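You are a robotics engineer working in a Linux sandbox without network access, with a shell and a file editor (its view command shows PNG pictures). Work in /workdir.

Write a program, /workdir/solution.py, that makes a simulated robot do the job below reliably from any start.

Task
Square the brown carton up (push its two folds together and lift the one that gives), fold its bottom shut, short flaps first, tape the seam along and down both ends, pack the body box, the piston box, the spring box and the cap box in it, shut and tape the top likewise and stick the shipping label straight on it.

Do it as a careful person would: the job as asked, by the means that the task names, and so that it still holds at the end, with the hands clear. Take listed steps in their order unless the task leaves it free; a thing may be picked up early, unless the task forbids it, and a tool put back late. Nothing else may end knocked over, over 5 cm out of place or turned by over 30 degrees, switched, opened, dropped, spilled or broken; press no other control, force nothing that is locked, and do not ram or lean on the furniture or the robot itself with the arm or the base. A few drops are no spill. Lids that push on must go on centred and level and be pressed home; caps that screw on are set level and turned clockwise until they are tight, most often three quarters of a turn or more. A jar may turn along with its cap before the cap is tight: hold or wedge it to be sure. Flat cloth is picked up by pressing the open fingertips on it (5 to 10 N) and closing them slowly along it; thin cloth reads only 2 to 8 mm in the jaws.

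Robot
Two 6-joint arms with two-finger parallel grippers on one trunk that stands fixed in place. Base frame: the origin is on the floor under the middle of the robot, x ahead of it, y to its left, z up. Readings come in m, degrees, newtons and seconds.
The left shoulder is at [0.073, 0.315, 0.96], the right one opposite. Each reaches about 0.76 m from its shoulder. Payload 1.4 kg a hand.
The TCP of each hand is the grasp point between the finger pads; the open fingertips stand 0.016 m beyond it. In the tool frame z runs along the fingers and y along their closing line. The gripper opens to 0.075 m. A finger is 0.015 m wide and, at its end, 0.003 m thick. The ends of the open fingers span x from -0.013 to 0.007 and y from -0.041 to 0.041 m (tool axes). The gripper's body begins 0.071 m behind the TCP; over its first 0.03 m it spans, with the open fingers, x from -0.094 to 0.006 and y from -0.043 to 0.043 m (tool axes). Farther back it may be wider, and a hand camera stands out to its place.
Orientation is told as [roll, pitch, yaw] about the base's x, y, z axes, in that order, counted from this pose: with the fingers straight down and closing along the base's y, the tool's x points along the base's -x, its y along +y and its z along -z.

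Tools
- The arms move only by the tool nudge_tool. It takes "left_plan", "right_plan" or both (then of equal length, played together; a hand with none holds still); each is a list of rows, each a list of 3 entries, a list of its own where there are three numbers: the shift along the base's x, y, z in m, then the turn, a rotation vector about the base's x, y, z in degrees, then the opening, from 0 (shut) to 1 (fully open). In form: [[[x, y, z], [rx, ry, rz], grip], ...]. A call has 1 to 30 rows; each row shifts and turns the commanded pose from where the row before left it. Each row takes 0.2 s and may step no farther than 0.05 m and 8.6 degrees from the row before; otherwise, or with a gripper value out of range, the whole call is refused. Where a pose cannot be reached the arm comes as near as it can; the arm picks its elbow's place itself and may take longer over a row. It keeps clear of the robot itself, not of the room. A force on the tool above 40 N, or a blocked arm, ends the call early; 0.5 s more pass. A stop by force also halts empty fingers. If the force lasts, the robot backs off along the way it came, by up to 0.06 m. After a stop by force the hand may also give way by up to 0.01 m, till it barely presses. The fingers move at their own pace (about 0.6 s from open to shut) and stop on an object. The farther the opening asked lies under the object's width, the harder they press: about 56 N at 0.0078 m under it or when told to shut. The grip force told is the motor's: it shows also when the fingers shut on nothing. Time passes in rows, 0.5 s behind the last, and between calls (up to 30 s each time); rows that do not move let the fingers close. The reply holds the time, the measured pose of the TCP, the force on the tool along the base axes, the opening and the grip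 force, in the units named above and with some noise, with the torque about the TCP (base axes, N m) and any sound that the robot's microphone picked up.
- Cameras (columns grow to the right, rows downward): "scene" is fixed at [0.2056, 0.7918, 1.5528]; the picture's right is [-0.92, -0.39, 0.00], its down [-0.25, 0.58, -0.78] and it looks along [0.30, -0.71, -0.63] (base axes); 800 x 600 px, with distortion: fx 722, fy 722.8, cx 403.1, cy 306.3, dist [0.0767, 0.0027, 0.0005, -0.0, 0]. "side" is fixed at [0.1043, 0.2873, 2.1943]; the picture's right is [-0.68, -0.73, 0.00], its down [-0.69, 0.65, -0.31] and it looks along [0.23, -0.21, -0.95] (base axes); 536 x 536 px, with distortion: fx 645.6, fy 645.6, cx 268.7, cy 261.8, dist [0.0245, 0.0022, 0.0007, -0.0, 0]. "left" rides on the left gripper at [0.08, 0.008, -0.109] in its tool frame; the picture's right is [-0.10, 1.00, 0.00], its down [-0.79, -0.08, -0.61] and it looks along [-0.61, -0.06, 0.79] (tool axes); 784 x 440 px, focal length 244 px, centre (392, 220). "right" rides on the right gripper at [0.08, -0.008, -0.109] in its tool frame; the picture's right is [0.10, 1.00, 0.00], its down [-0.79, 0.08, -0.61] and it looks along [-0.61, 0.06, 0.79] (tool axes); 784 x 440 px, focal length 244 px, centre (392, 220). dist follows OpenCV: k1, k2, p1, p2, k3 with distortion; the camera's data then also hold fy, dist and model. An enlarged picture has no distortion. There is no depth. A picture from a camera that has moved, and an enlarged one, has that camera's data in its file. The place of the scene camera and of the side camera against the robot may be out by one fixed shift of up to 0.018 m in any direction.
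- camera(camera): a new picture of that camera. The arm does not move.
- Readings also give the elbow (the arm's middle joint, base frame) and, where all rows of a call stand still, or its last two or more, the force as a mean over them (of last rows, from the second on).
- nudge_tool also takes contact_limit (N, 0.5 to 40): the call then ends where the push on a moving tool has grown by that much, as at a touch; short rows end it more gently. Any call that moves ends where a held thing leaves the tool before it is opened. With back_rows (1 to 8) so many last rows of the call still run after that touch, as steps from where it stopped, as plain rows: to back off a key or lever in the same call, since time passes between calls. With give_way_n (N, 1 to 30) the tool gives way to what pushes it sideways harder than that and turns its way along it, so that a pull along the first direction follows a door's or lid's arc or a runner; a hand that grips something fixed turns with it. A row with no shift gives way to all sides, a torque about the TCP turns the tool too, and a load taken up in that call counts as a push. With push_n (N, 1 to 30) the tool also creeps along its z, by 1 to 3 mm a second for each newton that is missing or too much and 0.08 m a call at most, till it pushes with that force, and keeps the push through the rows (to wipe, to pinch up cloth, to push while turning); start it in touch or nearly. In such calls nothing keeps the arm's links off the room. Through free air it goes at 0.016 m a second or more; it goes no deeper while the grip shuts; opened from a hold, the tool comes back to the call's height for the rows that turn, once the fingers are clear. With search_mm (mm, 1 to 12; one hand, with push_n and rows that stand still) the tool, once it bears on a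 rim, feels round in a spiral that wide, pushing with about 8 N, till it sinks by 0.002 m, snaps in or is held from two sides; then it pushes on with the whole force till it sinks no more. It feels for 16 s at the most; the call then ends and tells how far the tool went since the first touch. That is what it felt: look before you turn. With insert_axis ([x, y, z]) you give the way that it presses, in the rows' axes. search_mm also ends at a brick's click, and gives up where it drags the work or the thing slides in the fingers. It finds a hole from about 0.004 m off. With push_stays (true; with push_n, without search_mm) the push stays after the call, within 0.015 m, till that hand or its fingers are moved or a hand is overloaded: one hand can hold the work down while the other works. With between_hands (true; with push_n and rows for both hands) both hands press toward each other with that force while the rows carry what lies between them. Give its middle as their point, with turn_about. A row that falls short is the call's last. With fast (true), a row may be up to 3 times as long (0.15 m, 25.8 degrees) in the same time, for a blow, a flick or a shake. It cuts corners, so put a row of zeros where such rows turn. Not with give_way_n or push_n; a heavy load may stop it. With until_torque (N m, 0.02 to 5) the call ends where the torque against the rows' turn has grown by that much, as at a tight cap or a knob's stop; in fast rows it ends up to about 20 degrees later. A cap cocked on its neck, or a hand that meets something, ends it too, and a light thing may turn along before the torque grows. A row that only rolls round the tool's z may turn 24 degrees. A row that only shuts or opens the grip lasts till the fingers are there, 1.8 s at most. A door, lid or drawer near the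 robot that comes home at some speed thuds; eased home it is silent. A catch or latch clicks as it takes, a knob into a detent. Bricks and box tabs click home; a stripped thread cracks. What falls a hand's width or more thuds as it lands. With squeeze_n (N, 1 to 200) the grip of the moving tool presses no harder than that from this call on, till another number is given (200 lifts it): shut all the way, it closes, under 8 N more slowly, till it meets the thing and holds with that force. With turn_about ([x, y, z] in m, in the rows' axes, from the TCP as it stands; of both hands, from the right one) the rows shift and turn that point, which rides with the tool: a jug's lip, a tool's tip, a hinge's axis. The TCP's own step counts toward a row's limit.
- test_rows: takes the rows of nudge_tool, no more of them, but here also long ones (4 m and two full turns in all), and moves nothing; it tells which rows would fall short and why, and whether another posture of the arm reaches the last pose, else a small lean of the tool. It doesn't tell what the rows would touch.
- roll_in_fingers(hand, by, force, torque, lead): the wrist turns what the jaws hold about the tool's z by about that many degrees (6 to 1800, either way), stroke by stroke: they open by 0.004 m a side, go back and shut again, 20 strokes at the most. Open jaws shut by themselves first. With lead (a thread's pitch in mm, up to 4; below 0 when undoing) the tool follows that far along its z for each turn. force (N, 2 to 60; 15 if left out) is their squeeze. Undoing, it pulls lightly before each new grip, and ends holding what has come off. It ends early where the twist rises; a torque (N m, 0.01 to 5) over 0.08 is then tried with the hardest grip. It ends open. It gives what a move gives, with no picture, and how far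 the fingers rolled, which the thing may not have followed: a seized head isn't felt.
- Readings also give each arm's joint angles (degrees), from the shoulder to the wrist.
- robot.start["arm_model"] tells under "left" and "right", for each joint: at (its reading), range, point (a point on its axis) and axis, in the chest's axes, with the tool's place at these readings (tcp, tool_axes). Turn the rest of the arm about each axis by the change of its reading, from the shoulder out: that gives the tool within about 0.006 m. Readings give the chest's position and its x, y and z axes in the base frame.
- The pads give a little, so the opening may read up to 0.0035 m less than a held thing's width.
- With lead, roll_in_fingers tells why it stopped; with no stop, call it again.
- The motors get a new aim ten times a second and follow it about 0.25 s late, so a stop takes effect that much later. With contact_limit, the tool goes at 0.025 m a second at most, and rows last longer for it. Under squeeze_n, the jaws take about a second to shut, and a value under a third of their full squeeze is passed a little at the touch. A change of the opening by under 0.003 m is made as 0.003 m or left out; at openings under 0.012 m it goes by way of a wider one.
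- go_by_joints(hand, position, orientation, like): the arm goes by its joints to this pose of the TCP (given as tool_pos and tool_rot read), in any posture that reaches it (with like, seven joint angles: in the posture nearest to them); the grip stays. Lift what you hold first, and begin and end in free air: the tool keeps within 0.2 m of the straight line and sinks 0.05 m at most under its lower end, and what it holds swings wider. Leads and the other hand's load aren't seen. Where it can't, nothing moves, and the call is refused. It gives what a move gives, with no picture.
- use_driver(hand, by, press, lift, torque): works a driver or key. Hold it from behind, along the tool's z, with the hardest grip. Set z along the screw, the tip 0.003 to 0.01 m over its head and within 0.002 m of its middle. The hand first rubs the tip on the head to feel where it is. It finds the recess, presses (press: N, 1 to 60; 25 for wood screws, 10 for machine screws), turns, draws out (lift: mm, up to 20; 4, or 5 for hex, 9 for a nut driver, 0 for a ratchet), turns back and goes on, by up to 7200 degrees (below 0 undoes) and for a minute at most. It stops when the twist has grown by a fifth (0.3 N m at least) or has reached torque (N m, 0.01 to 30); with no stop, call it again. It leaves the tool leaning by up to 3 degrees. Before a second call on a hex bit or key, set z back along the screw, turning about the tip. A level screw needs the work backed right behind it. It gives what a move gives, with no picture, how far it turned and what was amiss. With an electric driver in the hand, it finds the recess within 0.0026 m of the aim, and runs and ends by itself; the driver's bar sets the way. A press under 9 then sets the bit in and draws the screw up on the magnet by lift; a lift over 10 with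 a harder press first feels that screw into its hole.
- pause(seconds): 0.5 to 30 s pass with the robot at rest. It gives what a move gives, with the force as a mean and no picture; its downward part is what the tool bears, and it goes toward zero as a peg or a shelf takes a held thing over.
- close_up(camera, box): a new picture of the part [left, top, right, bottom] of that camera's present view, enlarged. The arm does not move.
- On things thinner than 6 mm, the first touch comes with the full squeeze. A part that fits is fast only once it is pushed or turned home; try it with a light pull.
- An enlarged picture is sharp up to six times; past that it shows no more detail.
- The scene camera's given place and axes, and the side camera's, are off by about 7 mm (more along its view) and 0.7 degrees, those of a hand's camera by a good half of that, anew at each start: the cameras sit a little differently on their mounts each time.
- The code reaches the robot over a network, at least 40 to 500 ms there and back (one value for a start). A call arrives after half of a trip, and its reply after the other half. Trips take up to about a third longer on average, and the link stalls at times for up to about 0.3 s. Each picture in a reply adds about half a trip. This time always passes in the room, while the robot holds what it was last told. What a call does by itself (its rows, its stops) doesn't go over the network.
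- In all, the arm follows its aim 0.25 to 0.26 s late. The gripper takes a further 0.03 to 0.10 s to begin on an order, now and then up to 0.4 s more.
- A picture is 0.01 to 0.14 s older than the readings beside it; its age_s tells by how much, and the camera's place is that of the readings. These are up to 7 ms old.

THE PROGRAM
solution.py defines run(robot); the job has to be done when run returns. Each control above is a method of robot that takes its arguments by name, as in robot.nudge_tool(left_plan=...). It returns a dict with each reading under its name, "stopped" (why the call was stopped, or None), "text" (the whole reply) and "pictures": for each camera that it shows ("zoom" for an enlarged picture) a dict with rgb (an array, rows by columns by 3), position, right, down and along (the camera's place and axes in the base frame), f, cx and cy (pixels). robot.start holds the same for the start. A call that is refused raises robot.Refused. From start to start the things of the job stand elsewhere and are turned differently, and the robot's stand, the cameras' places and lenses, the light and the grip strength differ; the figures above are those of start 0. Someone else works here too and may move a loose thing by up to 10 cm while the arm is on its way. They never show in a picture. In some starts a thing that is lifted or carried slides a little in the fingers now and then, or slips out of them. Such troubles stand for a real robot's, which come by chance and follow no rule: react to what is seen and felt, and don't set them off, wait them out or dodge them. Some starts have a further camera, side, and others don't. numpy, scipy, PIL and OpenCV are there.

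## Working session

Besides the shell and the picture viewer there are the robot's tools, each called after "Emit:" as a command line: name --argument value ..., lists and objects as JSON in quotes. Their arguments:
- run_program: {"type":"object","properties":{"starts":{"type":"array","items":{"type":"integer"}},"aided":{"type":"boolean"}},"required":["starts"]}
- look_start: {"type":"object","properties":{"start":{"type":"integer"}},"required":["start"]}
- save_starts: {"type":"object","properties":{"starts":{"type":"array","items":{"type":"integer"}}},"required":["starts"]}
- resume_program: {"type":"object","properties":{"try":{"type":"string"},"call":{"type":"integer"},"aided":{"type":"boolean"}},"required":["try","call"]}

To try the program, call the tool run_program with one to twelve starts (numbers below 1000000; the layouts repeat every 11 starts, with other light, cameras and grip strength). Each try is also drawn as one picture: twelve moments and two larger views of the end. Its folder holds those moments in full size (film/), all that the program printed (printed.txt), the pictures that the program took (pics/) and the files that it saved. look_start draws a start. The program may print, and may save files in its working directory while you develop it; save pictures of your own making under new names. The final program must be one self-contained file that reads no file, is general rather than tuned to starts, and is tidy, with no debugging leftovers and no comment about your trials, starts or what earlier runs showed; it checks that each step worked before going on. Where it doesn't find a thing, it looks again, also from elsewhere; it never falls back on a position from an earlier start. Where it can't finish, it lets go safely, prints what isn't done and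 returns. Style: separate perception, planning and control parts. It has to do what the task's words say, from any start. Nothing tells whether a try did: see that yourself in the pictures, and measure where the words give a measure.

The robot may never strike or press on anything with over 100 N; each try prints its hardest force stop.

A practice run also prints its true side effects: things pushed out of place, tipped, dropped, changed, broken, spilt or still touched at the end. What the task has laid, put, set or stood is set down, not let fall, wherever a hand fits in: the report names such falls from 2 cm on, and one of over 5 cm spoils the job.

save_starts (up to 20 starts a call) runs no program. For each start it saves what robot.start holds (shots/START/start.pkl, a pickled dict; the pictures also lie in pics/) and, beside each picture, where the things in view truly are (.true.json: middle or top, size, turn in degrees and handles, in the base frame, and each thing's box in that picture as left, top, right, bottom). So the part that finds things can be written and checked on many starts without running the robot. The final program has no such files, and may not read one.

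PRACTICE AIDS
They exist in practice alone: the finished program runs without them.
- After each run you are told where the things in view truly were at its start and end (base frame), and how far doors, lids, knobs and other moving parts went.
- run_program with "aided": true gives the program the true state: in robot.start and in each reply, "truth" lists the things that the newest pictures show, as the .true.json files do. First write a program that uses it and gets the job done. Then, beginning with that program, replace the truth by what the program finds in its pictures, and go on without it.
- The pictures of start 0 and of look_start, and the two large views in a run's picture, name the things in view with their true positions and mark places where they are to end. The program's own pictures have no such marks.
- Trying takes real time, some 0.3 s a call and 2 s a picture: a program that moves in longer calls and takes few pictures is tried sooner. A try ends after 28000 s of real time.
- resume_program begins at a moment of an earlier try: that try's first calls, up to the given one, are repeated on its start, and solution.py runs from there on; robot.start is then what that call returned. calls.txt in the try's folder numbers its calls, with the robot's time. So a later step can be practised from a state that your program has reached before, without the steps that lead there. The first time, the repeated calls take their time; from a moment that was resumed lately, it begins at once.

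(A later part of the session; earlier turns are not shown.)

```bash
cd /workdir && cat src/model.py src/sight.py
```

```text
# ---------------------------------------------------------------------------
# The things of the job
# ---------------------------------------------------------------------------

CARD = 0.004
LENGTH, WIDTH, DEPTH, FLAP = 0.21, 0.15, 0.096, 0.076
SHORT_INSET, FLAP_GAP = 0.004, 0.0025
GOODS = {'body box': 'red', 'piston box': 'green', 'spring box': 'yellow', 'cap box': 'blue'}
GOODS_HALF = vec(0.024, 0.044, 0.017)
FLAPS = list(itertools.product(('front', 'back', 'left', 'right'), (-1, 1)))


def wall_frames(opening):
    """Each wall's middle on its inner face, in the carton's axes: x round the tube, y along it, z inward.

    The carton's axes lie in the middle of its front wall, whose bottom flap is at -y and whose inside faces +z."""
    up = vec(math.cos(math.radians(opening)), 0, math.sin(math.radians(opening)))
    a, b = vec(-LENGTH / 2, 0, CARD / 2), vec(LENGTH / 2, 0, CARD / 2)
    return {'front': Pose((a + b) / 2), 'right': Pose(b + WIDTH / 2 * up, rot(Y, -opening)),
            'back': Pose((a + b) / 2 + WIDTH * up, rot(Y, 180)), 'left': Pose(a + WIDTH / 2 * up, rot(Y, 180 - opening))}


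def carton_boxes(pose, opening, flaps):
    """The walls and flaps as blocks. `flaps` gives the inward fold of each (wall, end); the bottom end is -1."""
    boxes = {}
    for wall, frame in wall_frames(opening).items():
        short = wall in ('left', 'right')
        half_span, half_depth = (WIDTH if short else LENGTH) / 2, DEPTH / 2 - SHORT_INSET * short
        frame = pose * frame
        boxes[wall] = Box(frame * Pose((0, 0, -CARD / 2)), (half_span, half_depth, CARD / 2))
        for end in (-1, 1):
            hinge = frame * Pose((0, end * half_depth, 0), rot(X, end * flaps.get((wall, end), 0.0)))
            boxes[wall, end] = Box(hinge * Pose((0, end * FLAP / 2, -CARD / 2)), (half_span - FLAP_GAP, FLAP / 2, CARD / 2))
    return boxes


TRAY_HALF = vec(0.095, 0.125, 0.0055)
FEEDER_HALF = vec(0.06, 0.059, 0.0375)
LABEL_HALF = vec(0.038, 0.057, 0.0003)
GUN_HEIGHT = 0.029
ROLL, ROLLER, HANDLE = vec(0.0355, 0.009, 0), vec(0.142, -0.052, 0), vec(-0.0895, -0.018, 0)


def gun_boxes(pose):
    """The tape gun as blocks. Its axes: x from the handle to the nose, z along the axle of the roll."""
    roll = [Box(Pose(ROLL, rot(Z, angle)), (0.052, 0.030, GUN_HEIGHT)) for angle in (0, 60, 120)]
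    nose = Box(Pose((0.115, -0.032, 0), rot(Z, -35)), (0.045, 0.015, GUN_HEIGHT))
    return [box.moved(pose) for box in roll + [nose, Box(Pose(HANDLE), (0.0625, 0.011, 0.017))]]


def disc(middle, radius, half_height):
    """Blocks that together make an upright cylinder."""
    return [Box(Pose(middle, rot(Z, angle)), (0.99 * radius, 0.267 * radius, half_height)) for angle in range(0, 180, 30)]


# How the things look: blocks in their own axes, each with its colour.
LOOKS = {name: [(Box(Pose(), GOODS_HALF), colour), (Box(Pose(GOODS_HALF * Z), (0.02, 0.022, 0.0002)), 'white')] for name, colour in GOODS.items()}
LOOKS['tray'] = [(Box(Pose(), TRAY_HALF), 'dark')]
LOOKS['label'] = [(Box(Pose((0, 0.03, -0.038)), FEEDER_HALF - (0.001, 0.005, 0)), 'dark'), (Box(Pose(), LABEL_HALF), 'white')]
LOOKS['gun'] = ([(box, 'brown') for box in disc(ROLL, 0.0535, 0.025)] + [(box, 'red') for box in disc(ROLL + 0.025 * Z, 0.035, 0.001)]
                + [(Box(Pose(HANDLE), (0.064, 0.0096, 0.015)), 'red'), (Box(Pose((0.112, -0.032, 0), rot(Z, -35)), (0.04, 0.012, 0.025)), None)])
HEIGHTS = {'carton': CARD / 2, 'tray': TRAY_HALF[2], 'label': 0.0755, 'gun': GUN_HEIGHT, **dict.fromkeys(GOODS, 0.005 + GOODS_HALF[2])}


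def looks(name, pose, opening, flaps):
    if name == 'carton':
        return [(box, 'brown') for box in carton_boxes(pose, opening, flaps).values()]
    return [(box.moved(pose), colour) for box, colour in LOOKS[name]]


class World:
    """What is known of the things on the bench, and the room that they leave to the arms."""

    def __init__(self):
        self.carton = self.gun = self.gun_home = self.label = self.tray = self.edge = None
        self.goods, self.opening, self.flaps = {}, 2.0, {}

    def things(self):
        things = {'carton': self.carton, 'gun': self.gun, 'label': self.label, 'tray': self.tray, **self.goods}
        return {name: pose for name, pose in things.items() if pose is not None}

    def note(self, name, pose):
        if name in GOODS:
            self.goods[name] = pose
        else:
            setattr(self, name, pose)

    def looks(self, name, pose):
        return looks(name, pose, self.opening, self.flaps)

    def standing(self):
        return abs(self.carton.R[2, 1]) > 0.7

    def slack(self):
        """By how many degrees the carton's opening may change unnoticed."""
        return 0.2 if self.flaps.get(('front', -1), 0) > 70 else 3.0 if self.standing() else 10.0

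    def fixtures(self):
        """What stays in place, with the board behind the bench's working part and the basket and the wall to its right."""
        (x, y, _), feeder = self.tray.p, self.label
        board = Box(Pose((x + 0.25, y - 0.30, TABLE_Z), rot(Y, 25)) * Pose((0.05, 0, 0.18)), (0.05, 0.26, 0.19))
        basket = Box(Pose((x + 0.215, y - 0.795, TABLE_Z)), (0.125, 0.15, 0.08))
        wall = Box(Pose((0.5, feeder.p[1] - 0.42, 1.0)), (1, 0.2, 1))
        return TRUNK + [board, basket, wall, Box(self.tray, TRAY_HALF), Box(feeder * Pose((0, 0.013, -0.0375)), FEEDER_HALF + (0, 0.013, 0))]

    def clutter(self, gun=True):
        return self.fixtures() + [Box(pose, GOODS_HALF) for pose in self.goods.values()] + (gun_boxes(self.gun) if gun and self.gun else [])

    def carton_boxes(self):
        return list(carton_boxes(self.carton, self.opening, self.flaps).values())

    def room(self, gun=True):
        return Room([TABLE] + self.clutter(gun) + self.carton_boxes())


# ---------------------------------------------------------------------------
# Perception: the cameras and where things are
# ---------------------------------------------------------------------------

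ROBOT_LOOKS = [(Box(Pose((0.02, 0, 0.897)), (0.11, 0.44, 0.028)), 'dark'), (Box(Pose((-0.02, 0, 1.4)), (0.04, 0.04, 0.5)), 'dark')]
FIXED_ERROR, MOUNT_ERROR = [0.01, 0.01, 0.015] + [0.6] * 3, [0.003, 0.003, 0.005] + [0.3] * 3
ARM_ERROR = [0.5, 0.4, 0.4, 2.0, 1.6, 2.4, 0.008, 0.003, 0.002]
ROUGH, FINE = (0.04, 0.025, 0.015), (0.015, 0.008, 0.004, 0.004)


def slid(pose, x, y, yaw):
    return nudged(pose, vec(x, y, 0, 0, 0, yaw))


class Cameras:
    """Takes views, and works out how far the cameras and the arms' joints are from what is told of them."""

    def __init__(self, arms):
        pictures = arms.robot.start['pictures']
        self.fixed = [name for name in ('side', 'scene') if name in pictures]
        self.mount = {hand: arms.pose(hand).inv() * picture_pose(pictures[hand]) for hand in SIDE}
        self.error = {name: np.zeros(6) for name in self.fixed + list(SIDE)}
        self.white = {}

    def take(self, arms, name):
        view = View(name, arms.picture(name), np.vstack([arms.spheres(hand) for hand in SIDE]), self.white.get(name))
        self.white[name] = view.white
        view.call = _N[0]  #DEV
        view.pose = self.place(view, self.error, arms.offset)
        return view

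    def place(self, view, error, offset):
        name, pose = view.camera, view.given
        if name in SIDE:
            pose = forward(name, true_joints(name, pose * self.mount[name].inv(), offset[name])) * self.mount[name]
        return pose * Pose(error[name][:3], from_rotvec(error[name][3:]))

    def align(self, arms, world, views, reaches):
        """Make all views agree with each other, by the errors of the cameras and joints and the places of the things."""
        things, names = world.things(), list(self.error)
        spread = np.concatenate([MOUNT_ERROR if name in SIDE else FIXED_ERROR for name in names] + 2 * [ARM_ERROR] + len(things) * [(0.03, 0.03, 15)])
        values = np.concatenate([*self.error.values(), *arms.offset.values(), np.zeros(3 * len(things))])

        def state(trial):
            errors, offsets, moves = np.split(trial, [6 * len(names), -3 * len(things)])
            poses = {name: slid(things[name], *move) for name, move in zip(things, moves.reshape(-1, 3))}
            return dict(zip(names, errors.reshape(-1, 6))), dict(zip(SIDE, offsets.reshape(2, -1))), poses

        def parts(poses):
            return [part for name, pose in poses.items() for part in world.looks(name, pose)]

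        def misses(trial):
            error, offset, poses = state(trial)
            frames = frames_of(parts(poses))
            return np.concatenate([match.misses(frames, self.place(match.view, error, offset)) for match in matches])

        for reach in reaches:
            shown = parts(state(values)[2])
            matches = [Matches(view, shown, ROBOT_LOOKS, reach) for view in views]
            values, _ = solve(misses, values, spread, max(1.0, reach / 0.005), 2)
            self.error, arms.offset, poses = state(values)
            for view in views:
                view.pose = self.place(view, self.error, arms.offset)
        self.matches, self.frames = matches, frames_of(parts(poses))  #DEV
        for name, pose in poses.items():
            world.note(name, pose)
        return (np.abs(misses(values)) < 2).sum() / (sum(len(match.expected) for match in matches) + 5)


class Eyes:
    """Keeps the world's things where the cameras see them."""

    LEAST_MARK = {'carton': 0.3, 'gun': 0.25, 'label': 0.25, **dict.fromkeys(GOODS, 0.2), 'tray': 0.1}
    LEAST_SUPPORT = 0.5

    def __init__(self, arms, world):
        self.arms, self.world, self.cameras = arms, world, Cameras(arms)

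    def take(self, *names):
        return [self.cameras.take(self.arms, name) for name in names]

    def look(self, name):
        """New views of a thing: from the fixed cameras, and from each hand that bears nothing and faces it."""
        arms, names = self.arms, list(self.cameras.fixed)
        FRESH.clear()  #DEV
        corners = np.vstack([box.corners() for box, _ in self.world.looks(name, self.world.things()[name])])
        for hand in SIDE:
            right, down, along = ((arms.pose(hand) * self.cameras.mount[hand]).inv() * corners).T
            facing = (np.abs(right) < 1.55 * along) & (down > -0.88 * along) & (down < 0.3 * along) & (along < 0.7)
            if facing.mean() > 0.3 and not arms.goal[hand][1].any() and arms.load[hand] is None:
                names.append(hand)
        return self.take(*names)

    def others(self, name):
        return ROBOT_LOOKS + [part for other, pose in self.world.things().items() if other != name for part in self.world.looks(other, pose)]

    def discover(self, views):
        """Search the whole bench for the things as they lie before the job. Gives the names of those that do not show."""
        world = self.world
        for name in self.LEAST_MARK:
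            if name in world.things() or (name == 'tray' and len(world.goods) < len(GOODS)):
                continue
            lying = Pose((-WIDTH / 2 if name == 'carton' else 0, 0, TABLE_Z + HEIGHTS[name]))
            near, radius = (np.mean([pose.p for pose in world.goods.values()], axis=0), 0.05) if name == 'tray' else ((0.5, 0), 0.8)
            place, mark = search(views, world.looks(name, lying), [box for box, _ in self.others(name)], near, radius)
            log('   search', name, (place * lying).p, heading(place.R[:, 0]), mark)  #DEV
            if mark > self.LEAST_MARK[name]:
                world.note(name, place * lying)
                if name == 'carton':
                    self.cameras.align(self.arms, world, views, ROUGH + FINE[1:2])
        return [name for name in self.LEAST_MARK if name not in world.things()]

    def calibrate(self, views):
        """Make many views agree, and read off them what only shows then. Tells whether they do agree."""
        world = self.world
        self.cameras.align(self.arms, world, views, ROUGH + FINE[:2])
        boxes = [box for box, _ in self.others('carton')]
        turned = world.carton * Pose((WIDTH, 0, 0), rot(Z, 180))
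        world.carton = max(world.carton, turned, key=lambda pose: self._slit(views, pose, boxes))
        support = self.cameras.align(self.arms, world, views, FINE)
        white = bench_map(views, 'white', TABLE_Z, boxes + world.carton_boxes())[:, np.abs(BENCH_Y - world.tray.p[1] + 0.3) < 0.4]
        rise = np.convolve(white.mean(axis=1), [1, 1, 1, 0, -1, -1, -1], 'same')
        world.edge = BENCH_X[np.where((BENCH_X > 0.19) & (BENCH_X < world.tray.p[0] - TRAY_HALF[1]), rise, -1).argmax()] + 0.008
        world.gun_home = world.gun
        log('   calibrated', support, 'edge', world.edge, world.edge - world.tray.p[0], 'slit', self._slit(views, world.carton, boxes))  #DEV
        return support > 0.65

    @staticmethod
    def _slit(views, blank, boxes):
        """How dark a line shows where the upper flaps of a blank in this pose would part."""
        points = blank * np.array([(WIDTH - LENGTH / 2 + x, end * y, 0.011) for x in (-0.012, 0, 0.012) for end in (1, -1) for y in np.linspace(0.06, 0.115, 6)])
        dips = [0.0]
        for view in views:
            left, line, right = view.lookup(view.tint[..., 2].copy(), view.project(points)[None]).reshape(3, -1)
            dips += list(((left + right) / 2 - line)[view.shows(points, boxes).reshape(3, -1).all(axis=0)])
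        return np.mean(dips)

    def _fit(self, name, views, pose, opening, flaps, reaches):
        """A thing's pose, and the carton's opening and flaps, fitted from these; with the share of the outline that shows there."""
        def state(values):
            if len(values) == 3:
                return slid(pose, *values), opening, flaps
            return slid(pose, *values[:3]), opening + values[3], {key: flaps.get(key, 0.0) + more for key, more in zip(FLAPS, values[4:])}

        spread = [0.03, 0.03, 15]
        if name == 'carton' and opening > 5:
            spread += [self.world.slack()] + [3 if abs(wrap(flaps.get(key, 0), 90)) < 15 else 10 for key in FLAPS]
        values, doubt, support = fit(views, lambda values: looks(name, *state(values)), spread, self.others(name), reaches)
        return support * min(1.0, 0.004 / doubt[:2].max()), *state(values)

    def _guesses(self, name, views, pose, opening, flaps):
        """Poses to fit a thing from that is not where it was: the same way up, wherever its colours show nearby."""
        corners = np.vstack([box.corners() for box, _ in looks(name, pose, opening, flaps)])
        middle = Pose((*(corners.min(axis=0) + corners.max(axis=0))[:2] / 2, 0), rot(Z, heading(pose.R[:, np.abs(pose.R[2]).argmin()])))
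        parts = looks(name, middle.inv() * pose, opening, flaps)
        if name == 'carton':
            half = np.abs(middle.inv() * corners).max(axis=0)
            parts = [(Box(Pose((0, 0, (half[2] + TABLE_Z) / 2)), (*half[:2], 0)), 'brown')]
        place, _ = search(views, parts, [box for box, _ in self.others(name)], middle.p, 0.25)
        turn = heading(place.R[:, 0]) - heading(middle.R[:, 0])
        turns = [0, wrap(turn, 180) if name == 'carton' or name in GOODS else turn]
        return [Pose(place.p, rot(Z, turn) @ middle.R) * middle.inv() * pose for turn in turns]

    def follow(self, name, *states, views=None):
        """See where a thing is now. For the carton, further (pose, opening, flaps) that it may have can be given. Tells whether it showed."""
        world, views = self.world, views or self.look(name)
        states = [(world.things()[name], world.opening, world.flaps), *states]
        fits = [self._fit(name, views, *state, FINE) for state in states]
        if max(found[0] for found in fits) < self.LEAST_SUPPORT + 0.15:
            for pose, *shape in states:
                fits += [self._fit(name, views, guess, *shape, ROUGH + FINE[1:]) for guess in [pose] + self._guesses(name, views, pose, *shape)]
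        support, pose, opening, flaps = max(fits, key=lambda found: found[0])
        judge(self, name, views, states, fits)  #DEV
        if support > self.LEAST_SUPPORT:
            world.note(name, pose)
            world.opening, world.flaps = opening, flaps
        return support > self.LEAST_SUPPORT
```

```bash
cd /workdir && cat src/vision.py; cat exp/m1.py; cat src/dev.py
```

```text
# ---------------------------------------------------------------------------
# Perception: pictures and outlines
# ---------------------------------------------------------------------------

# Colours by their tint (log red/green, log green/blue, against white): hue in degrees, its tolerance, least strength.
COLOURS = {'brown': (55, 17, 0.19), 'tape': (56, 12, 0.54), 'red': (3, 20, 0.42), 'green': (146, 28, 0.27),
           'yellow': (79, 11, 0.5), 'blue': (-132, 28, 0.3)}


def ramp(values, width):
    return np.clip(values / width + 0.5, 0, 1)


def nearest_axes(matrix):
    u, _, v = np.linalg.svd(matrix)
    return u @ v


def picture_pose(picture):
    return Pose(picture['position'], nearest_axes(np.array([picture[k] for k in ('right', 'down', 'along')], float).T))


class View:
    """A picture, with the place and axes (right, down, along) of its camera and the spheres of the arms that hide parts of it."""

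    def __init__(self, camera, picture, spheres, white=None):
        self.camera, self.spheres = camera, spheres
        self.pose = self.given = picture_pose(picture)
        self.focus = vec(picture['f'], picture.get('fy', picture['f']))
        self.centre = vec(picture['cx'], picture['cy'])
        self.bend = (list(picture.get('dist', ())) + [0.0] * 2)[:2]
        self.size = vec(*picture['rgb'].shape[1::-1])
        self.rgb = picture['rgb']  #DEV
        logs = np.log(cv2.GaussianBlur(np.array(picture['rgb'], np.float32), (0, 0), 0.6) + 6)
        tint = np.dstack([logs[..., 0] - logs[..., 1], logs[..., 1] - logs[..., 2], logs.mean(axis=2)])
        self.white = self._white(tint[::4, ::4].reshape(-1, 3)) if white is None else white
        self.tint = tint - self.white.astype(np.float32)
        self._shares = {}

    @staticmethod
    def _white(tints):
        """The tint of the plain, light surfaces that fill much of any picture."""
        light = tints[tints[:, 2] > np.percentile(tints[:, 2], 40)]
        white = np.zeros(3)
        for limit in (0.3, 0.2, 0.12):
            near = light[np.hypot(*(light[:, :2] - white[:2]).T) < limit]
            white = np.median(near, axis=0) if len(near) > 20 else white
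        return white

    def share(self, colour):
        """How much each pixel is of this colour, from 0 to 1."""
        if colour not in self._shares:
            a, b, light = np.moveaxis(self.tint, 2, 0)
            strength = np.hypot(a, b)
            if colour == 'dark':
                share = ramp(-0.55 - light, 0.7) * ramp(0.27 - strength, 0.1)
            elif colour == 'white':
                share = ramp(light + 0.5, 1.0) * ramp(0.19 - strength, 0.15)
            else:
                hue, spread, weakest = COLOURS[colour]
                off = np.abs(wrap(np.degrees(np.arctan2(b, a)) - hue))
                share = ramp(spread - off, 8) * ramp(strength - weakest, 0.7 * weakest)
            self._shares[colour] = share.astype(np.float32)
        return self._shares[colour]

    def depth(self, points):
        return (points - self.pose.p) @ self.pose.R[:, 2]

    def project(self, points, pose=None):
        pose = pose or self.pose
        local = (np.atleast_2d(points) - pose.p) @ pose.R
        flat = local[:, :2] / np.maximum(local[:, 2:], 0.01)
        if self.bend[0]:
            square = np.minimum((flat ** 2).sum(axis=1, keepdims=True), 2)
            flat = flat * (1 + self.bend[0] * square + self.bend[1] * square ** 2)
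        return self.centre + self.focus * flat

    def rays(self, pixels):
        bent = flat = (np.atleast_2d(pixels) - self.centre) / self.focus
        for _ in range(4 if self.bend[0] else 0):
            square = np.minimum((flat ** 2).sum(axis=1, keepdims=True), 2)
            flat = bent / (1 + self.bend[0] * square + self.bend[1] * square ** 2)
        rays = np.column_stack([flat, np.ones(len(flat))]) @ self.pose.R.T
        return rays / np.linalg.norm(rays, axis=1, keepdims=True)

    def lookup(self, image, pixels):
        """The image's values at these places (rows by columns by 2); not a number beyond its border."""
        return cv2.remap(image, pixels.astype(np.float32), None, cv2.INTER_LINEAR, borderValue=np.nan)

    def shows(self, points, boxes):
        """Which of the points are in the picture, with none of the blocks and no arm in front of them."""
        pixels, eye = self.project(points), self.pose.p
        shown = (self.depth(points) > 0.03) & np.all((pixels > 2) & (pixels < self.size - 3), axis=1)
        distance = np.linalg.norm(points[shown] - eye, axis=1)
        rays = (points[shown] - eye) / distance[:, None]
        middles, radii = self.spheres[:, :3] - eye, self.spheres[:, 3] + 0.004
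        square = (middles ** 2).sum(axis=1)
        along = rays @ middles.T
        nearest = np.clip(along, 0, distance[:, None])
        hidden = (square - nearest * (2 * along - nearest) < radii ** 2) & (square > (radii + 0.016) ** 2)
        shown[shown] = ~hidden.any(axis=1) & (hits(boxes, eye, rays).min(axis=0) > distance - 0.003)
        return shown


def hits(boxes, eye, rays):
    """How far each ray goes till it meets each block (blocks by rays); infinite where it misses."""
    axes = np.array([box.frame.R for box in boxes])
    halves = np.array([box.half for box in boxes])[:, None]
    start = (eye - np.array([box.frame.p for box in boxes]))[:, None] @ axes
    slope = rays @ axes + 1e-12
    a, b = (-halves - start) / slope, (halves - start) / slope
    near, far = np.minimum(a, b).max(axis=2), np.maximum(a, b).min(axis=2)
    return np.where((near <= far) & (far > 0), near, np.inf)


def rims(box, eye, spacing):
    """Points along the edges that outline a block from the eye, with their directions, in the block's axes."""
    local = (eye - box.frame.p) @ box.frame.R
    points, directions = [np.zeros((0, 3))], [np.zeros((0, 3))]
    for k in range(3):
        i, j = (k + 1) % 3, (k + 2) % 3
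        n = int(2 * box.half[k] / spacing)
        for si, sj in itertools.product((-1, 1), repeat=2):
            if n and (si * local[i] > box.half[i]) != (sj * local[j] > box.half[j]):
                row = np.zeros((n, 3))
                row[:, i], row[:, j], row[:, k] = si * box.half[i], sj * box.half[j], ((np.arange(n) + 0.5) * 2 / n - 1) * box.half[k]
                points.append(row)
                directions.append(np.tile(np.eye(3)[k], (n, 1)))
    return np.vstack(points), np.vstack(directions)


def frames_of(parts):
    return np.array([box.frame.R for box, _ in parts]), np.array([box.frame.p for box, _ in parts])


class Matches:
    """Points on the outlines of parts (blocks with their colours), each with the place where a view shows that outline.

    The other parts only hide them, or lie behind them in the same colour."""

    STEPS, DEPTH = 5, 3

    def __init__(self, view, parts, others, reach, spacing=0.008):
        boxes, eye = [box for box, _ in parts + others], view.pose.p
        colours = np.array([colour or '' for _, colour in parts + others])
        found = [(i, *rims(box, eye, spacing)) for i, (box, colour) in enumerate(parts) if colour]
        self.view, self.index = view, np.concatenate([np.full(len(local), i) for i, local, _ in found])
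        self.local = np.vstack([local for _, local, _ in found])
        axes, middles = frames_of(parts)
        points = self.points(axes, middles)
        ahead = points + 1e-3 * np.einsum('nij,nj->ni', axes[self.index], np.vstack([along for _, _, along in found]))
        pixels = view.project(points)
        normals = (view.project(ahead) - pixels) @ [[0, 1], [-1, 0]]
        normals /= np.linalg.norm(normals, axis=1, keepdims=True) + 1e-12
        normals *= np.where(((pixels - view.project(middles)[self.index]) * normals).sum(axis=1) < 0, -1, 1)[:, None]
        grain = np.maximum(view.depth(points), 0.03) / view.focus[0]
        keep = view.shows(points, boxes)
        for beyond in (1.5, 4.0):
            behind = hits(boxes, eye, view.rays((pixels + beyond * normals)[keep]))
            keep[keep] = np.isinf(behind.min(axis=0)) | (colours[behind.argmin(axis=0)] != colours[self.index[keep]])
        self.expected = self.index[keep]
        shift, quality = np.zeros(len(points)), np.zeros(len(points))
        for colour in set(colours[self.expected]):
            chosen = keep & (colours[self.index] == colour)
            shift[chosen], quality[chosen] = self._search(colour, pixels[chosen], normals[chosen], reach / grain[chosen])
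        keep &= quality > 0.35
        noise = 0.6 + (0.001 if view.camera in SIDE else 0.0004) / grain
        self.index, self.local, self.slopes = self.index[keep], self.local[keep], (normals / noise[:, None])[keep]
        self.targets = (pixels + shift[:, None] * normals)[keep]

    def points(self, axes, middles):
        return np.einsum('nij,nj->ni', axes[self.index], self.local) + middles[self.index]

    def _search(self, colour, pixels, normals, reach):
        """Where along each normal the colour ends, and how clearly."""
        pace = np.maximum(reach / self.STEPS, 0.8)
        steps = np.arange(-self.STEPS - self.DEPTH, self.STEPS + self.DEPTH + 1)
        profile = self.view.lookup(self.view.share(colour), pixels[:, None] + steps[:, None] * (pace[:, None] * normals)[:, None])
        kernel = np.r_[np.ones(self.DEPTH), 0, -np.ones(self.DEPTH)] / self.DEPTH
        drop = np.nan_to_num(np.lib.stride_tricks.sliding_window_view(profile, len(kernel), axis=1) @ kernel)
        top = (drop * (1 - 0.4 * np.abs(steps[self.DEPTH:-self.DEPTH]) / self.STEPS)).argmax(axis=1)
        between = (steps[1:] + steps[:-1]) / 2
        falls = np.maximum(np.nan_to_num(-np.diff(profile, axis=1)), 0) ** 2 * (np.abs(between - (top - self.STEPS)[:, None]) < 2)
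        return pace * (falls @ between) / (falls.sum(axis=1) + 1e-9), drop[np.arange(len(top)), top]

    def misses(self, frames, pose=None):
        """How far the outlines lie from the places found, with the parts in these frames, in units of the usual error."""
        return ((self.view.project(self.points(*frames), pose) - self.targets) * self.slopes).sum(axis=1)


def solve(misses, start, spread, scale, rounds=3):
    """Robust least squares: values that make the misses small, drawn weakly toward zero, and how unsure each of them stays."""
    values = np.array(start, float)
    for _ in range(rounds):
        now = misses(values)
        slope = np.array([(misses(values + 1e-3 * step) - now) / 1e-3 for step in np.diag(spread)])
        weighted = slope / (scale ** 2 + now ** 2) / 6
        doubt = np.linalg.inv(weighted @ slope.T + np.eye(len(values)))
        values = values - spread * (doubt @ (weighted @ now + values / spread))
    return values, spread * np.sqrt(np.diag(doubt))


def fit(views, shape, spread, others, reaches):
    """The values for which the parts `shape(values)` fit the views, how unsure they are, and the share of the outline that is seen there."""
    values = np.zeros(len(spread))
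    for reach in reaches:
        parts = shape(values)
        matches = [Matches(view, parts, others, reach) for view in views]

        def misses(trial):
            frames = frames_of(shape(trial))
            return np.concatenate([match.misses(frames) for match in matches])

        values, doubt = solve(misses, values, np.array(spread, float), max(1.0, reach / 0.005))
    return values, doubt, (np.abs(misses(values)) < 2).sum() / (sum(len(match.expected) for match in matches) + 5)


CELL = 0.005
BENCH_X, BENCH_Y = np.arange(0.1, 0.9, CELL), np.arange(-0.75, 0.75, CELL)


def bench_map(views, colour, height, boxes):
    """For each spot at this height over the bench, how much the views speak for (up to 0.5) or against this colour there."""
    points = np.stack(np.meshgrid(BENCH_X, BENCH_Y, [height], indexing='ij'), axis=-1).reshape(-1, 3)
    shape = len(BENCH_X), len(BENCH_Y)
    total, count = np.zeros(shape), np.full(shape, 0.15)
    for view in views:
        sight = view.pose.p - points
        weight = (view.shows(points, boxes) * (sight[:, 2] / np.linalg.norm(sight, axis=1)) ** 2).reshape(shape)
        total += weight * np.nan_to_num(view.lookup(view.share(colour), view.project(points).reshape(*shape, 2)) - 0.5)
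        count += weight
    return total / count


def search(views, parts, boxes, near, radius):
    """Where on the bench the parts, given about the base's z axis, are seen best: a shift with a turn, and a mark up to 1."""
    size = math.ceil(max(np.hypot(*box.corners()[:, :2].T).max() for box, _ in parts) / CELL) + 5
    colours = sorted({colour for _, colour in parts if colour})
    maps = [bench_map(views, colour, np.mean([box.corners()[:, 2].max() for box, own in parts if own == colour]), boxes) for colour in colours]
    allowed = np.hypot(BENCH_X[:, None] - near[0], BENCH_Y - near[1]) < radius
    options = []
    for yaw in range(0, 360, 10):
        paint, score = np.zeros((2 * size + 1,) * 2, np.uint8), 0.0
        for box, colour in parts:
            if colour:
                corners = np.round(16 * (size + (box.corners() @ rot(Z, yaw).T)[:, 1::-1] / CELL)).astype(np.int32)
                cv2.fillConvexPoly(paint, cv2.convexHull(corners), colours.index(colour) + 1, shift=4)
        for k, evidence in enumerate(maps):
            inside = paint == k + 1
            ring = cv2.dilate(inside.astype(np.uint8), np.ones((9, 9))) - inside
            score = score + cv2.filter2D(evidence, -1, inside / inside.sum() - ring / ring.sum(), borderType=cv2.BORDER_CONSTANT)
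        i, j = np.unravel_index(np.where(allowed, score, -1).argmax(), score.shape)
        options.append((Pose((BENCH_X[i], BENCH_Y[j], 0), rot(Z, yaw)), score[i, j] / len(maps)))
    return max(options, key=lambda option: option[1])
CP = []
def begin(robot, resume=None):
    robot = Counted(robot)
    if resume:
        arms = Arms(robot); P = restore(*resume, arms)['packer']; P.arms = P.eyes.arms = arms; P.eyes.world = P.world; _CAMS['all'] = P.eyes.cameras.fixed
    else:
        P = Packer(robot); arms = P.arms
    WORLD.append(P.world)
    def cp(name):
        checkpoint(name, arms, {'packer': P})
    CP[:] = [cp]
    return P, arms, P.world, cp
def peek(P, hand, target, eye, name, radius=0.09):
    arms = P.arms
    arms.travel(P.world.room(), **{hand: plan_look(P.world.room(), hand, target, eye, arms.shape(hand))})
    _CAMS[hand] = arms.picture(hand); zoom(arms, hand, target, radius, name)
def peek_tape(P):
    rim = rim_of(P.world.carton)[0]
    peek(P, 'left', rim * vec(0.11, 0, -0.02), rim * vec(0.22, -0.10, 0.08), 'near')
    peek(P, 'left', rim * vec(-0.11, 0, -0.02), rim * vec(-0.19, -0.14, 0.08), 'far')
def job(robot, resume=None, first=0, last=None):
    go(begin(robot, resume)[0], first, last)
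def go(P, first=0, last=None):
    names = [name for name, _ in P.steps()]
    try:
        for name, step in P.steps()[names.index(first) if first else 0:names.index(last) + 1 if last else None]:
            t = time.process_time(); step(); CP[0](name); log('   cpu', time.process_time() - t)
    except (Failed, AssertionError) as e:
        log('!! FAILED', _N[0], e)
    except Exception:
        import traceback; log('!! FAILED', _N[0], traceback.format_exc())
if DRY:
    exec(open('/workdir/src/keys.py').read())
    def _survey(P):
        n = which(P.arms.robot); w = P.world; L = _LAYOUT[n % 11]; G = {0: (0.595, -0.225, 0), 7: (0.467, -0.293, 0), 9: (0.535, -0.29, 0)}
        for k, name in NAMES.items():
            w.note(k, Pose(L[name]['centre'], rot(Z, L[name]['yaw'])) if name in L else Pose((*G[n % 11][:2], 0.769)))
        w.edge, w.gun_home = w.tray.p[0] - 0.16, w.gun; P.arms.travel(UNKNOWN_ROOM, **REST)
    def _follow(E, name, *states, views=None):
        if states and E.world.opening < 5: E.world.opening = states[0][1]
        if E.world.opening == 88: E.world.opening = 90
        return True
    Packer.survey, Eyes.follow = _survey, _follow
    Packer.look_label = Packer.watch = lambda *a: None
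    spy = lambda arms: None

# ---- development helpers ----
from PIL import Image
import pickle, time, sys, os
np.set_printoptions(precision=3, suppress=True, linewidth=170)
_LOG = open('log.txt', 'w')
T = {}; FRESH = {}; GAUGE = [None]
DRY = os.getcwd().endswith('dry')
_N = [0]
def log(*a):
    print(*[round(x, 3) if isinstance(x, float) else x for x in a], file=_LOG, flush=True)
def truth(r):
    for D in (T, FRESH): D.update({t['name'].replace('brown carton ', ''): t for t in r.get('truth') or []})
class Counted:
    def __init__(self, robot, n=0):
        self._r = robot; self.start = robot.start; self.Refused = robot.Refused; _N[0] = n; truth(robot.start)
    def __getattr__(self, name):
        def call(**kw):
            r = getattr(self._r, name)(**kw); _N[0] += 1; truth(r); return r
        return call
def angles():
    t = T
    if 'brown carton' in t:
        log('      ', ' '.join('%s=%.0f' % (''.join(w[0] for w in n.replace('back', 'k').split()[:2]), t[n]['now']) for n in sorted(t, key=lambda n: n.split()[1:2]) if 'now' in t[n] and (abs(t[n]['now']) > 1.5) and n not in ('back wall', 'right wall')), '|', *[t['brown carton'][k] for k in ('centre', 'yaw', 'tilt')])
QUIET = [False]; WORLD = []
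def trace(arms, ways):
    r = arms.reading
    f = lambda v, k=1: ' '.join('%.0f' % (k * x) for x in v)
    out = []
    for h, way in ways.items():
        P, W = arms.pose(h), forward(h, way[-1][0])
        out.append('%s %s e %s/%s F %s w%.0f' % (h[0].upper(), f(P.p, 1000), f(P.p - W.p, 1000), f(rotvec(P.R @ W.R.T)), f(r[h + '_force']), 1000 * r[h + '_width']))
        m = min(inverse(h, forward(h, q))[1] for q, _ in way)
        if m < 2: log('   !! margin', _N[0], h, round(m, 1), way[-1][0].round())
    if not QUIET[0]: log(_N[0], sys._getframe(3).f_code.co_name[:8], 't%.0f' % r['clock'], ' | '.join(out))
    extra = [l[:150] for l in r['text'].split('\n') if l and not l.startswith(('left_', 'right_', 'chest', 'clock', 'left joints', 'right joints', 'stops so far'))]
    if extra or r['stopped']:
        log('   !! STOP' if r['stopped'] else '   !', _N[0], (r['stopped'] or '')[:110], extra)
    n = len(next(iter(ways.values())))
    c = min(clearance(*[arm_spheres(h, ways[h][i][0] if h in ways else arms.joints(h), arms.shape(h)) for h in SIDE]) for i in range(n))
    if WORLD and WORLD[0].edge and sys._getframe(3).f_code.co_name not in ('steer', 'bend', 'push', 'lift_fold', 'pinch', 'carry_by_flap', 'fold_long_flaps', 'fold_short_flaps'):
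        room = WORLD[0].room()
        for h, way in ways.items():
            g = min(room.gap(arm_spheres(h, q, arms.shape(h))[7:FINGERS.start]) for q, _ in way[-1:] + way[::3])
            if g < 0: log('   !! body', _N[0], sys._getframe(3).f_code.co_name, h, round(g, 3))
    if c < 0.02: log('   !! arms', _N[0], round(c, 3))
def seen(arms, reply):
    pass
_CAMS = {}
def project(pic, pts):
    d = np.atleast_2d(pts) - pic['position']; z = d @ pic['along']
    return np.c_[pic['cx'] + pic['f'] * (d @ pic['right']) / z, pic['cy'] + pic['f'] * (d @ pic['down']) / z]
def keep(arms, pic, name):
    Image.fromarray(pic['rgb']).save(name + '.png')
    pickle.dump({'pic': {k: v for k, v in pic.items() if k != 'rgb'}, 'state': {k: v for k, v in arms.reading.items() if k not in ('pictures', 'truth')}, 'truth': dict(T)}, open(name + '.pkl', 'wb'))
def shot(arms, cam, name):
    pic = arms.picture(cam); keep(arms, pic, name); return pic
def zoom(arms, cam, point, radius, name):
    if cam not in _CAMS:
        _CAMS[cam] = (arms.robot.start.get('pictures') or {}).get(cam) or arms.picture(cam)
    pic = _CAMS[cam]
    u, v = project(pic, point)[0]
    s = radius * pic['f'] / np.linalg.norm(point - pic['position'])
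    H, W = pic['rgb'].shape[:2]
    sx, sy = min(s * W / H, W / 2), min(s, H / 2)
    u, v = np.clip(u, sx, W - sx), np.clip(v, sy, H - sy)
    keep(arms, arms.picture(cam, [u - sx, v - sy, u + sx, v + sy]), name)
def _pack(v):
    if isinstance(v, Pose): return ('Pose', v.p, v.R)
    if isinstance(v, dict): return {k: _pack(x) for k, x in v.items()}
    if isinstance(v, (tuple, list)): return type(v)(_pack(x) for x in v)
    if type(v).__module__ not in ('builtins', 'numpy') and hasattr(v, '__dict__'): return ('Obj', type(v).__name__, _pack({k: x for k, x in vars(v).items() if k not in ('arms', 'matches', 'frames') and (k != 'world' or type(v).__name__ == 'Packer')}))
    return v
def _unpack(v):
    if isinstance(v, tuple) and len(v) == 3 and isinstance(v[0], str) and v[0] == 'Pose': return Pose(v[1], v[2])
    if isinstance(v, tuple) and len(v) == 3 and isinstance(v[0], str) and v[0] == 'Obj':
        o = object.__new__(globals()[v[1]]); vars(o).update(_unpack(v[2])); return o
    if isinstance(v, dict): return {k: _unpack(x) for k, x in v.items()}
    if isinstance(v, (tuple, list)): return type(v)(_unpack(x) for x in v)
    return v
def checkpoint(name, arms, state):
    log('== checkpoint', name, 'call', _N[0])
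    pickle.dump(_pack({'n': _N[0], 'arms': {k: v for k, v in vars(arms).items() if k not in ('robot', 'reading')}, 'state': state, 'gauge': GAUGE[0], 'T': dict(T)}), open('cp_%s.pkl' % name, 'wb'))
def restore(run, name, arms):
    S = _unpack(pickle.load(open(('/workdir/runs/%s/cp_%s.pkl' if 'start' in run else '/workdir/tmp/%s/cp_%s.pkl') % (run, name), 'rb')))
    GAUGE[0] = S['gauge']; vars(arms).update(S['arms']); _N[0] = S['n']
    if os.getcwd().endswith('dry'):
        arms.robot._r.P = dict(arms.order); arms.reading = arms.robot._r.reply()
    for k, v in S['T'].items(): T.setdefault(k, v)
    return S['state']

NAMES = {'carton': 'brown carton', 'gun': 'red tape gun', 'label': 'shipping label', 'tray': 'grey goods tray', **{k: k for k in GOODS}}
def gauge(P):
    things = P.world.things(); use = [k for k in things if NAMES[k] in T]
    if not use: return
    a = np.array([things[k].p for k in use]); b = np.array([T[NAMES[k]]['centre'] for k in use]); b[:, 2] = a[:, 2]
    u, _, v = np.linalg.svd((b - b.mean(0))[:, :2].T @ (a - a.mean(0))[:, :2]); R = np.eye(3); R[:2, :2] = u @ v
    G = GAUGE[0] = Pose(b.mean(0) - R @ a.mean(0), R)
    log('   gauge', (1000 * (G * vec(.45, 0, 0) - (.45, 0, 0))).round(1), heading(R[:, 0]), dict(zip(use, (1000 * (G * a - b))[:, :2].round().tolist())), P.arms.offset)
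def true_carton(F):
    opening = F['left wall']['now'] if 'left wall' in F else 180 - F['back wall']['now'] if 'back wall' in F else T.get('left wall', {'now': 2})['now']
    flaps = {(w, e): T[n]['now'] for w, e in FLAPS for n in ['%s %s flap' % (w, 'top' if e > 0 else 'bottom')] if n in T}
    a, b = [], []
    for k, box in carton_boxes(Pose(), opening, flaps).items():
        name = 'brown carton' if k == 'front' else k + ' wall' if isinstance(k, str) else '%s %s flap' % (k[0], 'top' if k[1] > 0 else 'bottom')
        if name in F: a.append(box.frame.p); b.append(F[name]['centre'])
    if len(a) < 3: return None, opening, flaps
    a, b = np.array(a), np.array(b)
    u, _, v = np.linalg.svd((b - b.mean(0)).T @ (a - a.mean(0))); R = u @ np.diag([1, 1, np.linalg.det(u @ v)]) @ v
    return (GAUGE[0] or Pose()).inv() * Pose(b.mean(0) - R @ a.mean(0), R), opening, flaps
def flap_text(flaps, seen=None):
    return ' '.join('%s%s=%.0f%s' % (w.replace('back', 'k')[0], 'bt'[e > 0], v, '' if seen is None else '/%.0f' % seen.get((w, e), 0)) for (w, e), v in sorted(flaps.items(), key=lambda i: i[0][::-1]) if (abs(v) > 1.5 if seen is None else abs(v - seen.get((w, e), 0)) > 4))
def spy(arms):
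    FRESH.clear(); arms.picture('side' if 'side' in _CAMS.setdefault('all', list(arms.robot.start.get('pictures') or ['side'])) else 'scene')
    if FRESH:
        C, opening, flaps = true_carton(FRESH)
        if C: log('   spy', C * BODY_MIDDLE, 'x', C.R[:, 0].round(2), 'y', C.R[:, 1].round(2), 'open %.0f' % opening, flap_text(flaps))
def judge(eyes, name, views, states, fits):
    support, pose, opening, flaps = max(fits, key=lambda f: f[0]); f = lambda v: ' '.join('%.1f' % x for x in v)
    mid = BODY_MIDDLE if name == 'carton' and opening > 50 else vec(0, 0, 0)
    text = '%s (%s) at %s h%.0f from prior %s %.1f' % ('/'.join('%.2f' % x[0] for x in fits), ''.join(v.camera[:2] for v in views), (pose * mid).round(3), heading(pose.R[:, np.abs(pose.R[2]).argmin() if name != 'carton' else 0 if abs(pose.R[2, 0]) < .7 else 1]), (1000 * (pose * mid - states[0][0] * mid))[:2].round(), states[0][0].gap(pose)[1])
    C = None
    if name == 'carton' and FRESH:
        C, o, F = true_carton(FRESH); text += ' open %.0f/%.0f %s' % (o, opening, flap_text(F, flaps))
    elif NAMES[name] in FRESH:
        t = FRESH[NAMES[name]]; C = (GAUGE[0] or Pose()).inv() * Pose(t['centre'], rot(Z, t['yaw'])); text += ' tilt %s' % t['tilt']
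        if name in GOODS and C.gap(pose)[1] > 90: C = C * Pose(R=rot(Z, 180))
    if C:
        e, r = 1000 * (pose * mid - C * mid), rotvec(pose.R @ C.R.T); text += ' ERR %s | %s' % (f(e), f(r))
        if np.linalg.norm(e) > 5 or np.linalg.norm(r) > 3.5: text += ' !!'
    log('   see', _N[0], name, text)
    pickle.dump(_pack({'name': name, 'states': states, 'world': eyes.world, 'true': C, 'truth': dict(FRESH), 'views': [(v.camera, v.call, v.pose, v.spheres, v.white) for v in views]}), open('see_%04d.pkl' % _N[0], 'wb'))
```

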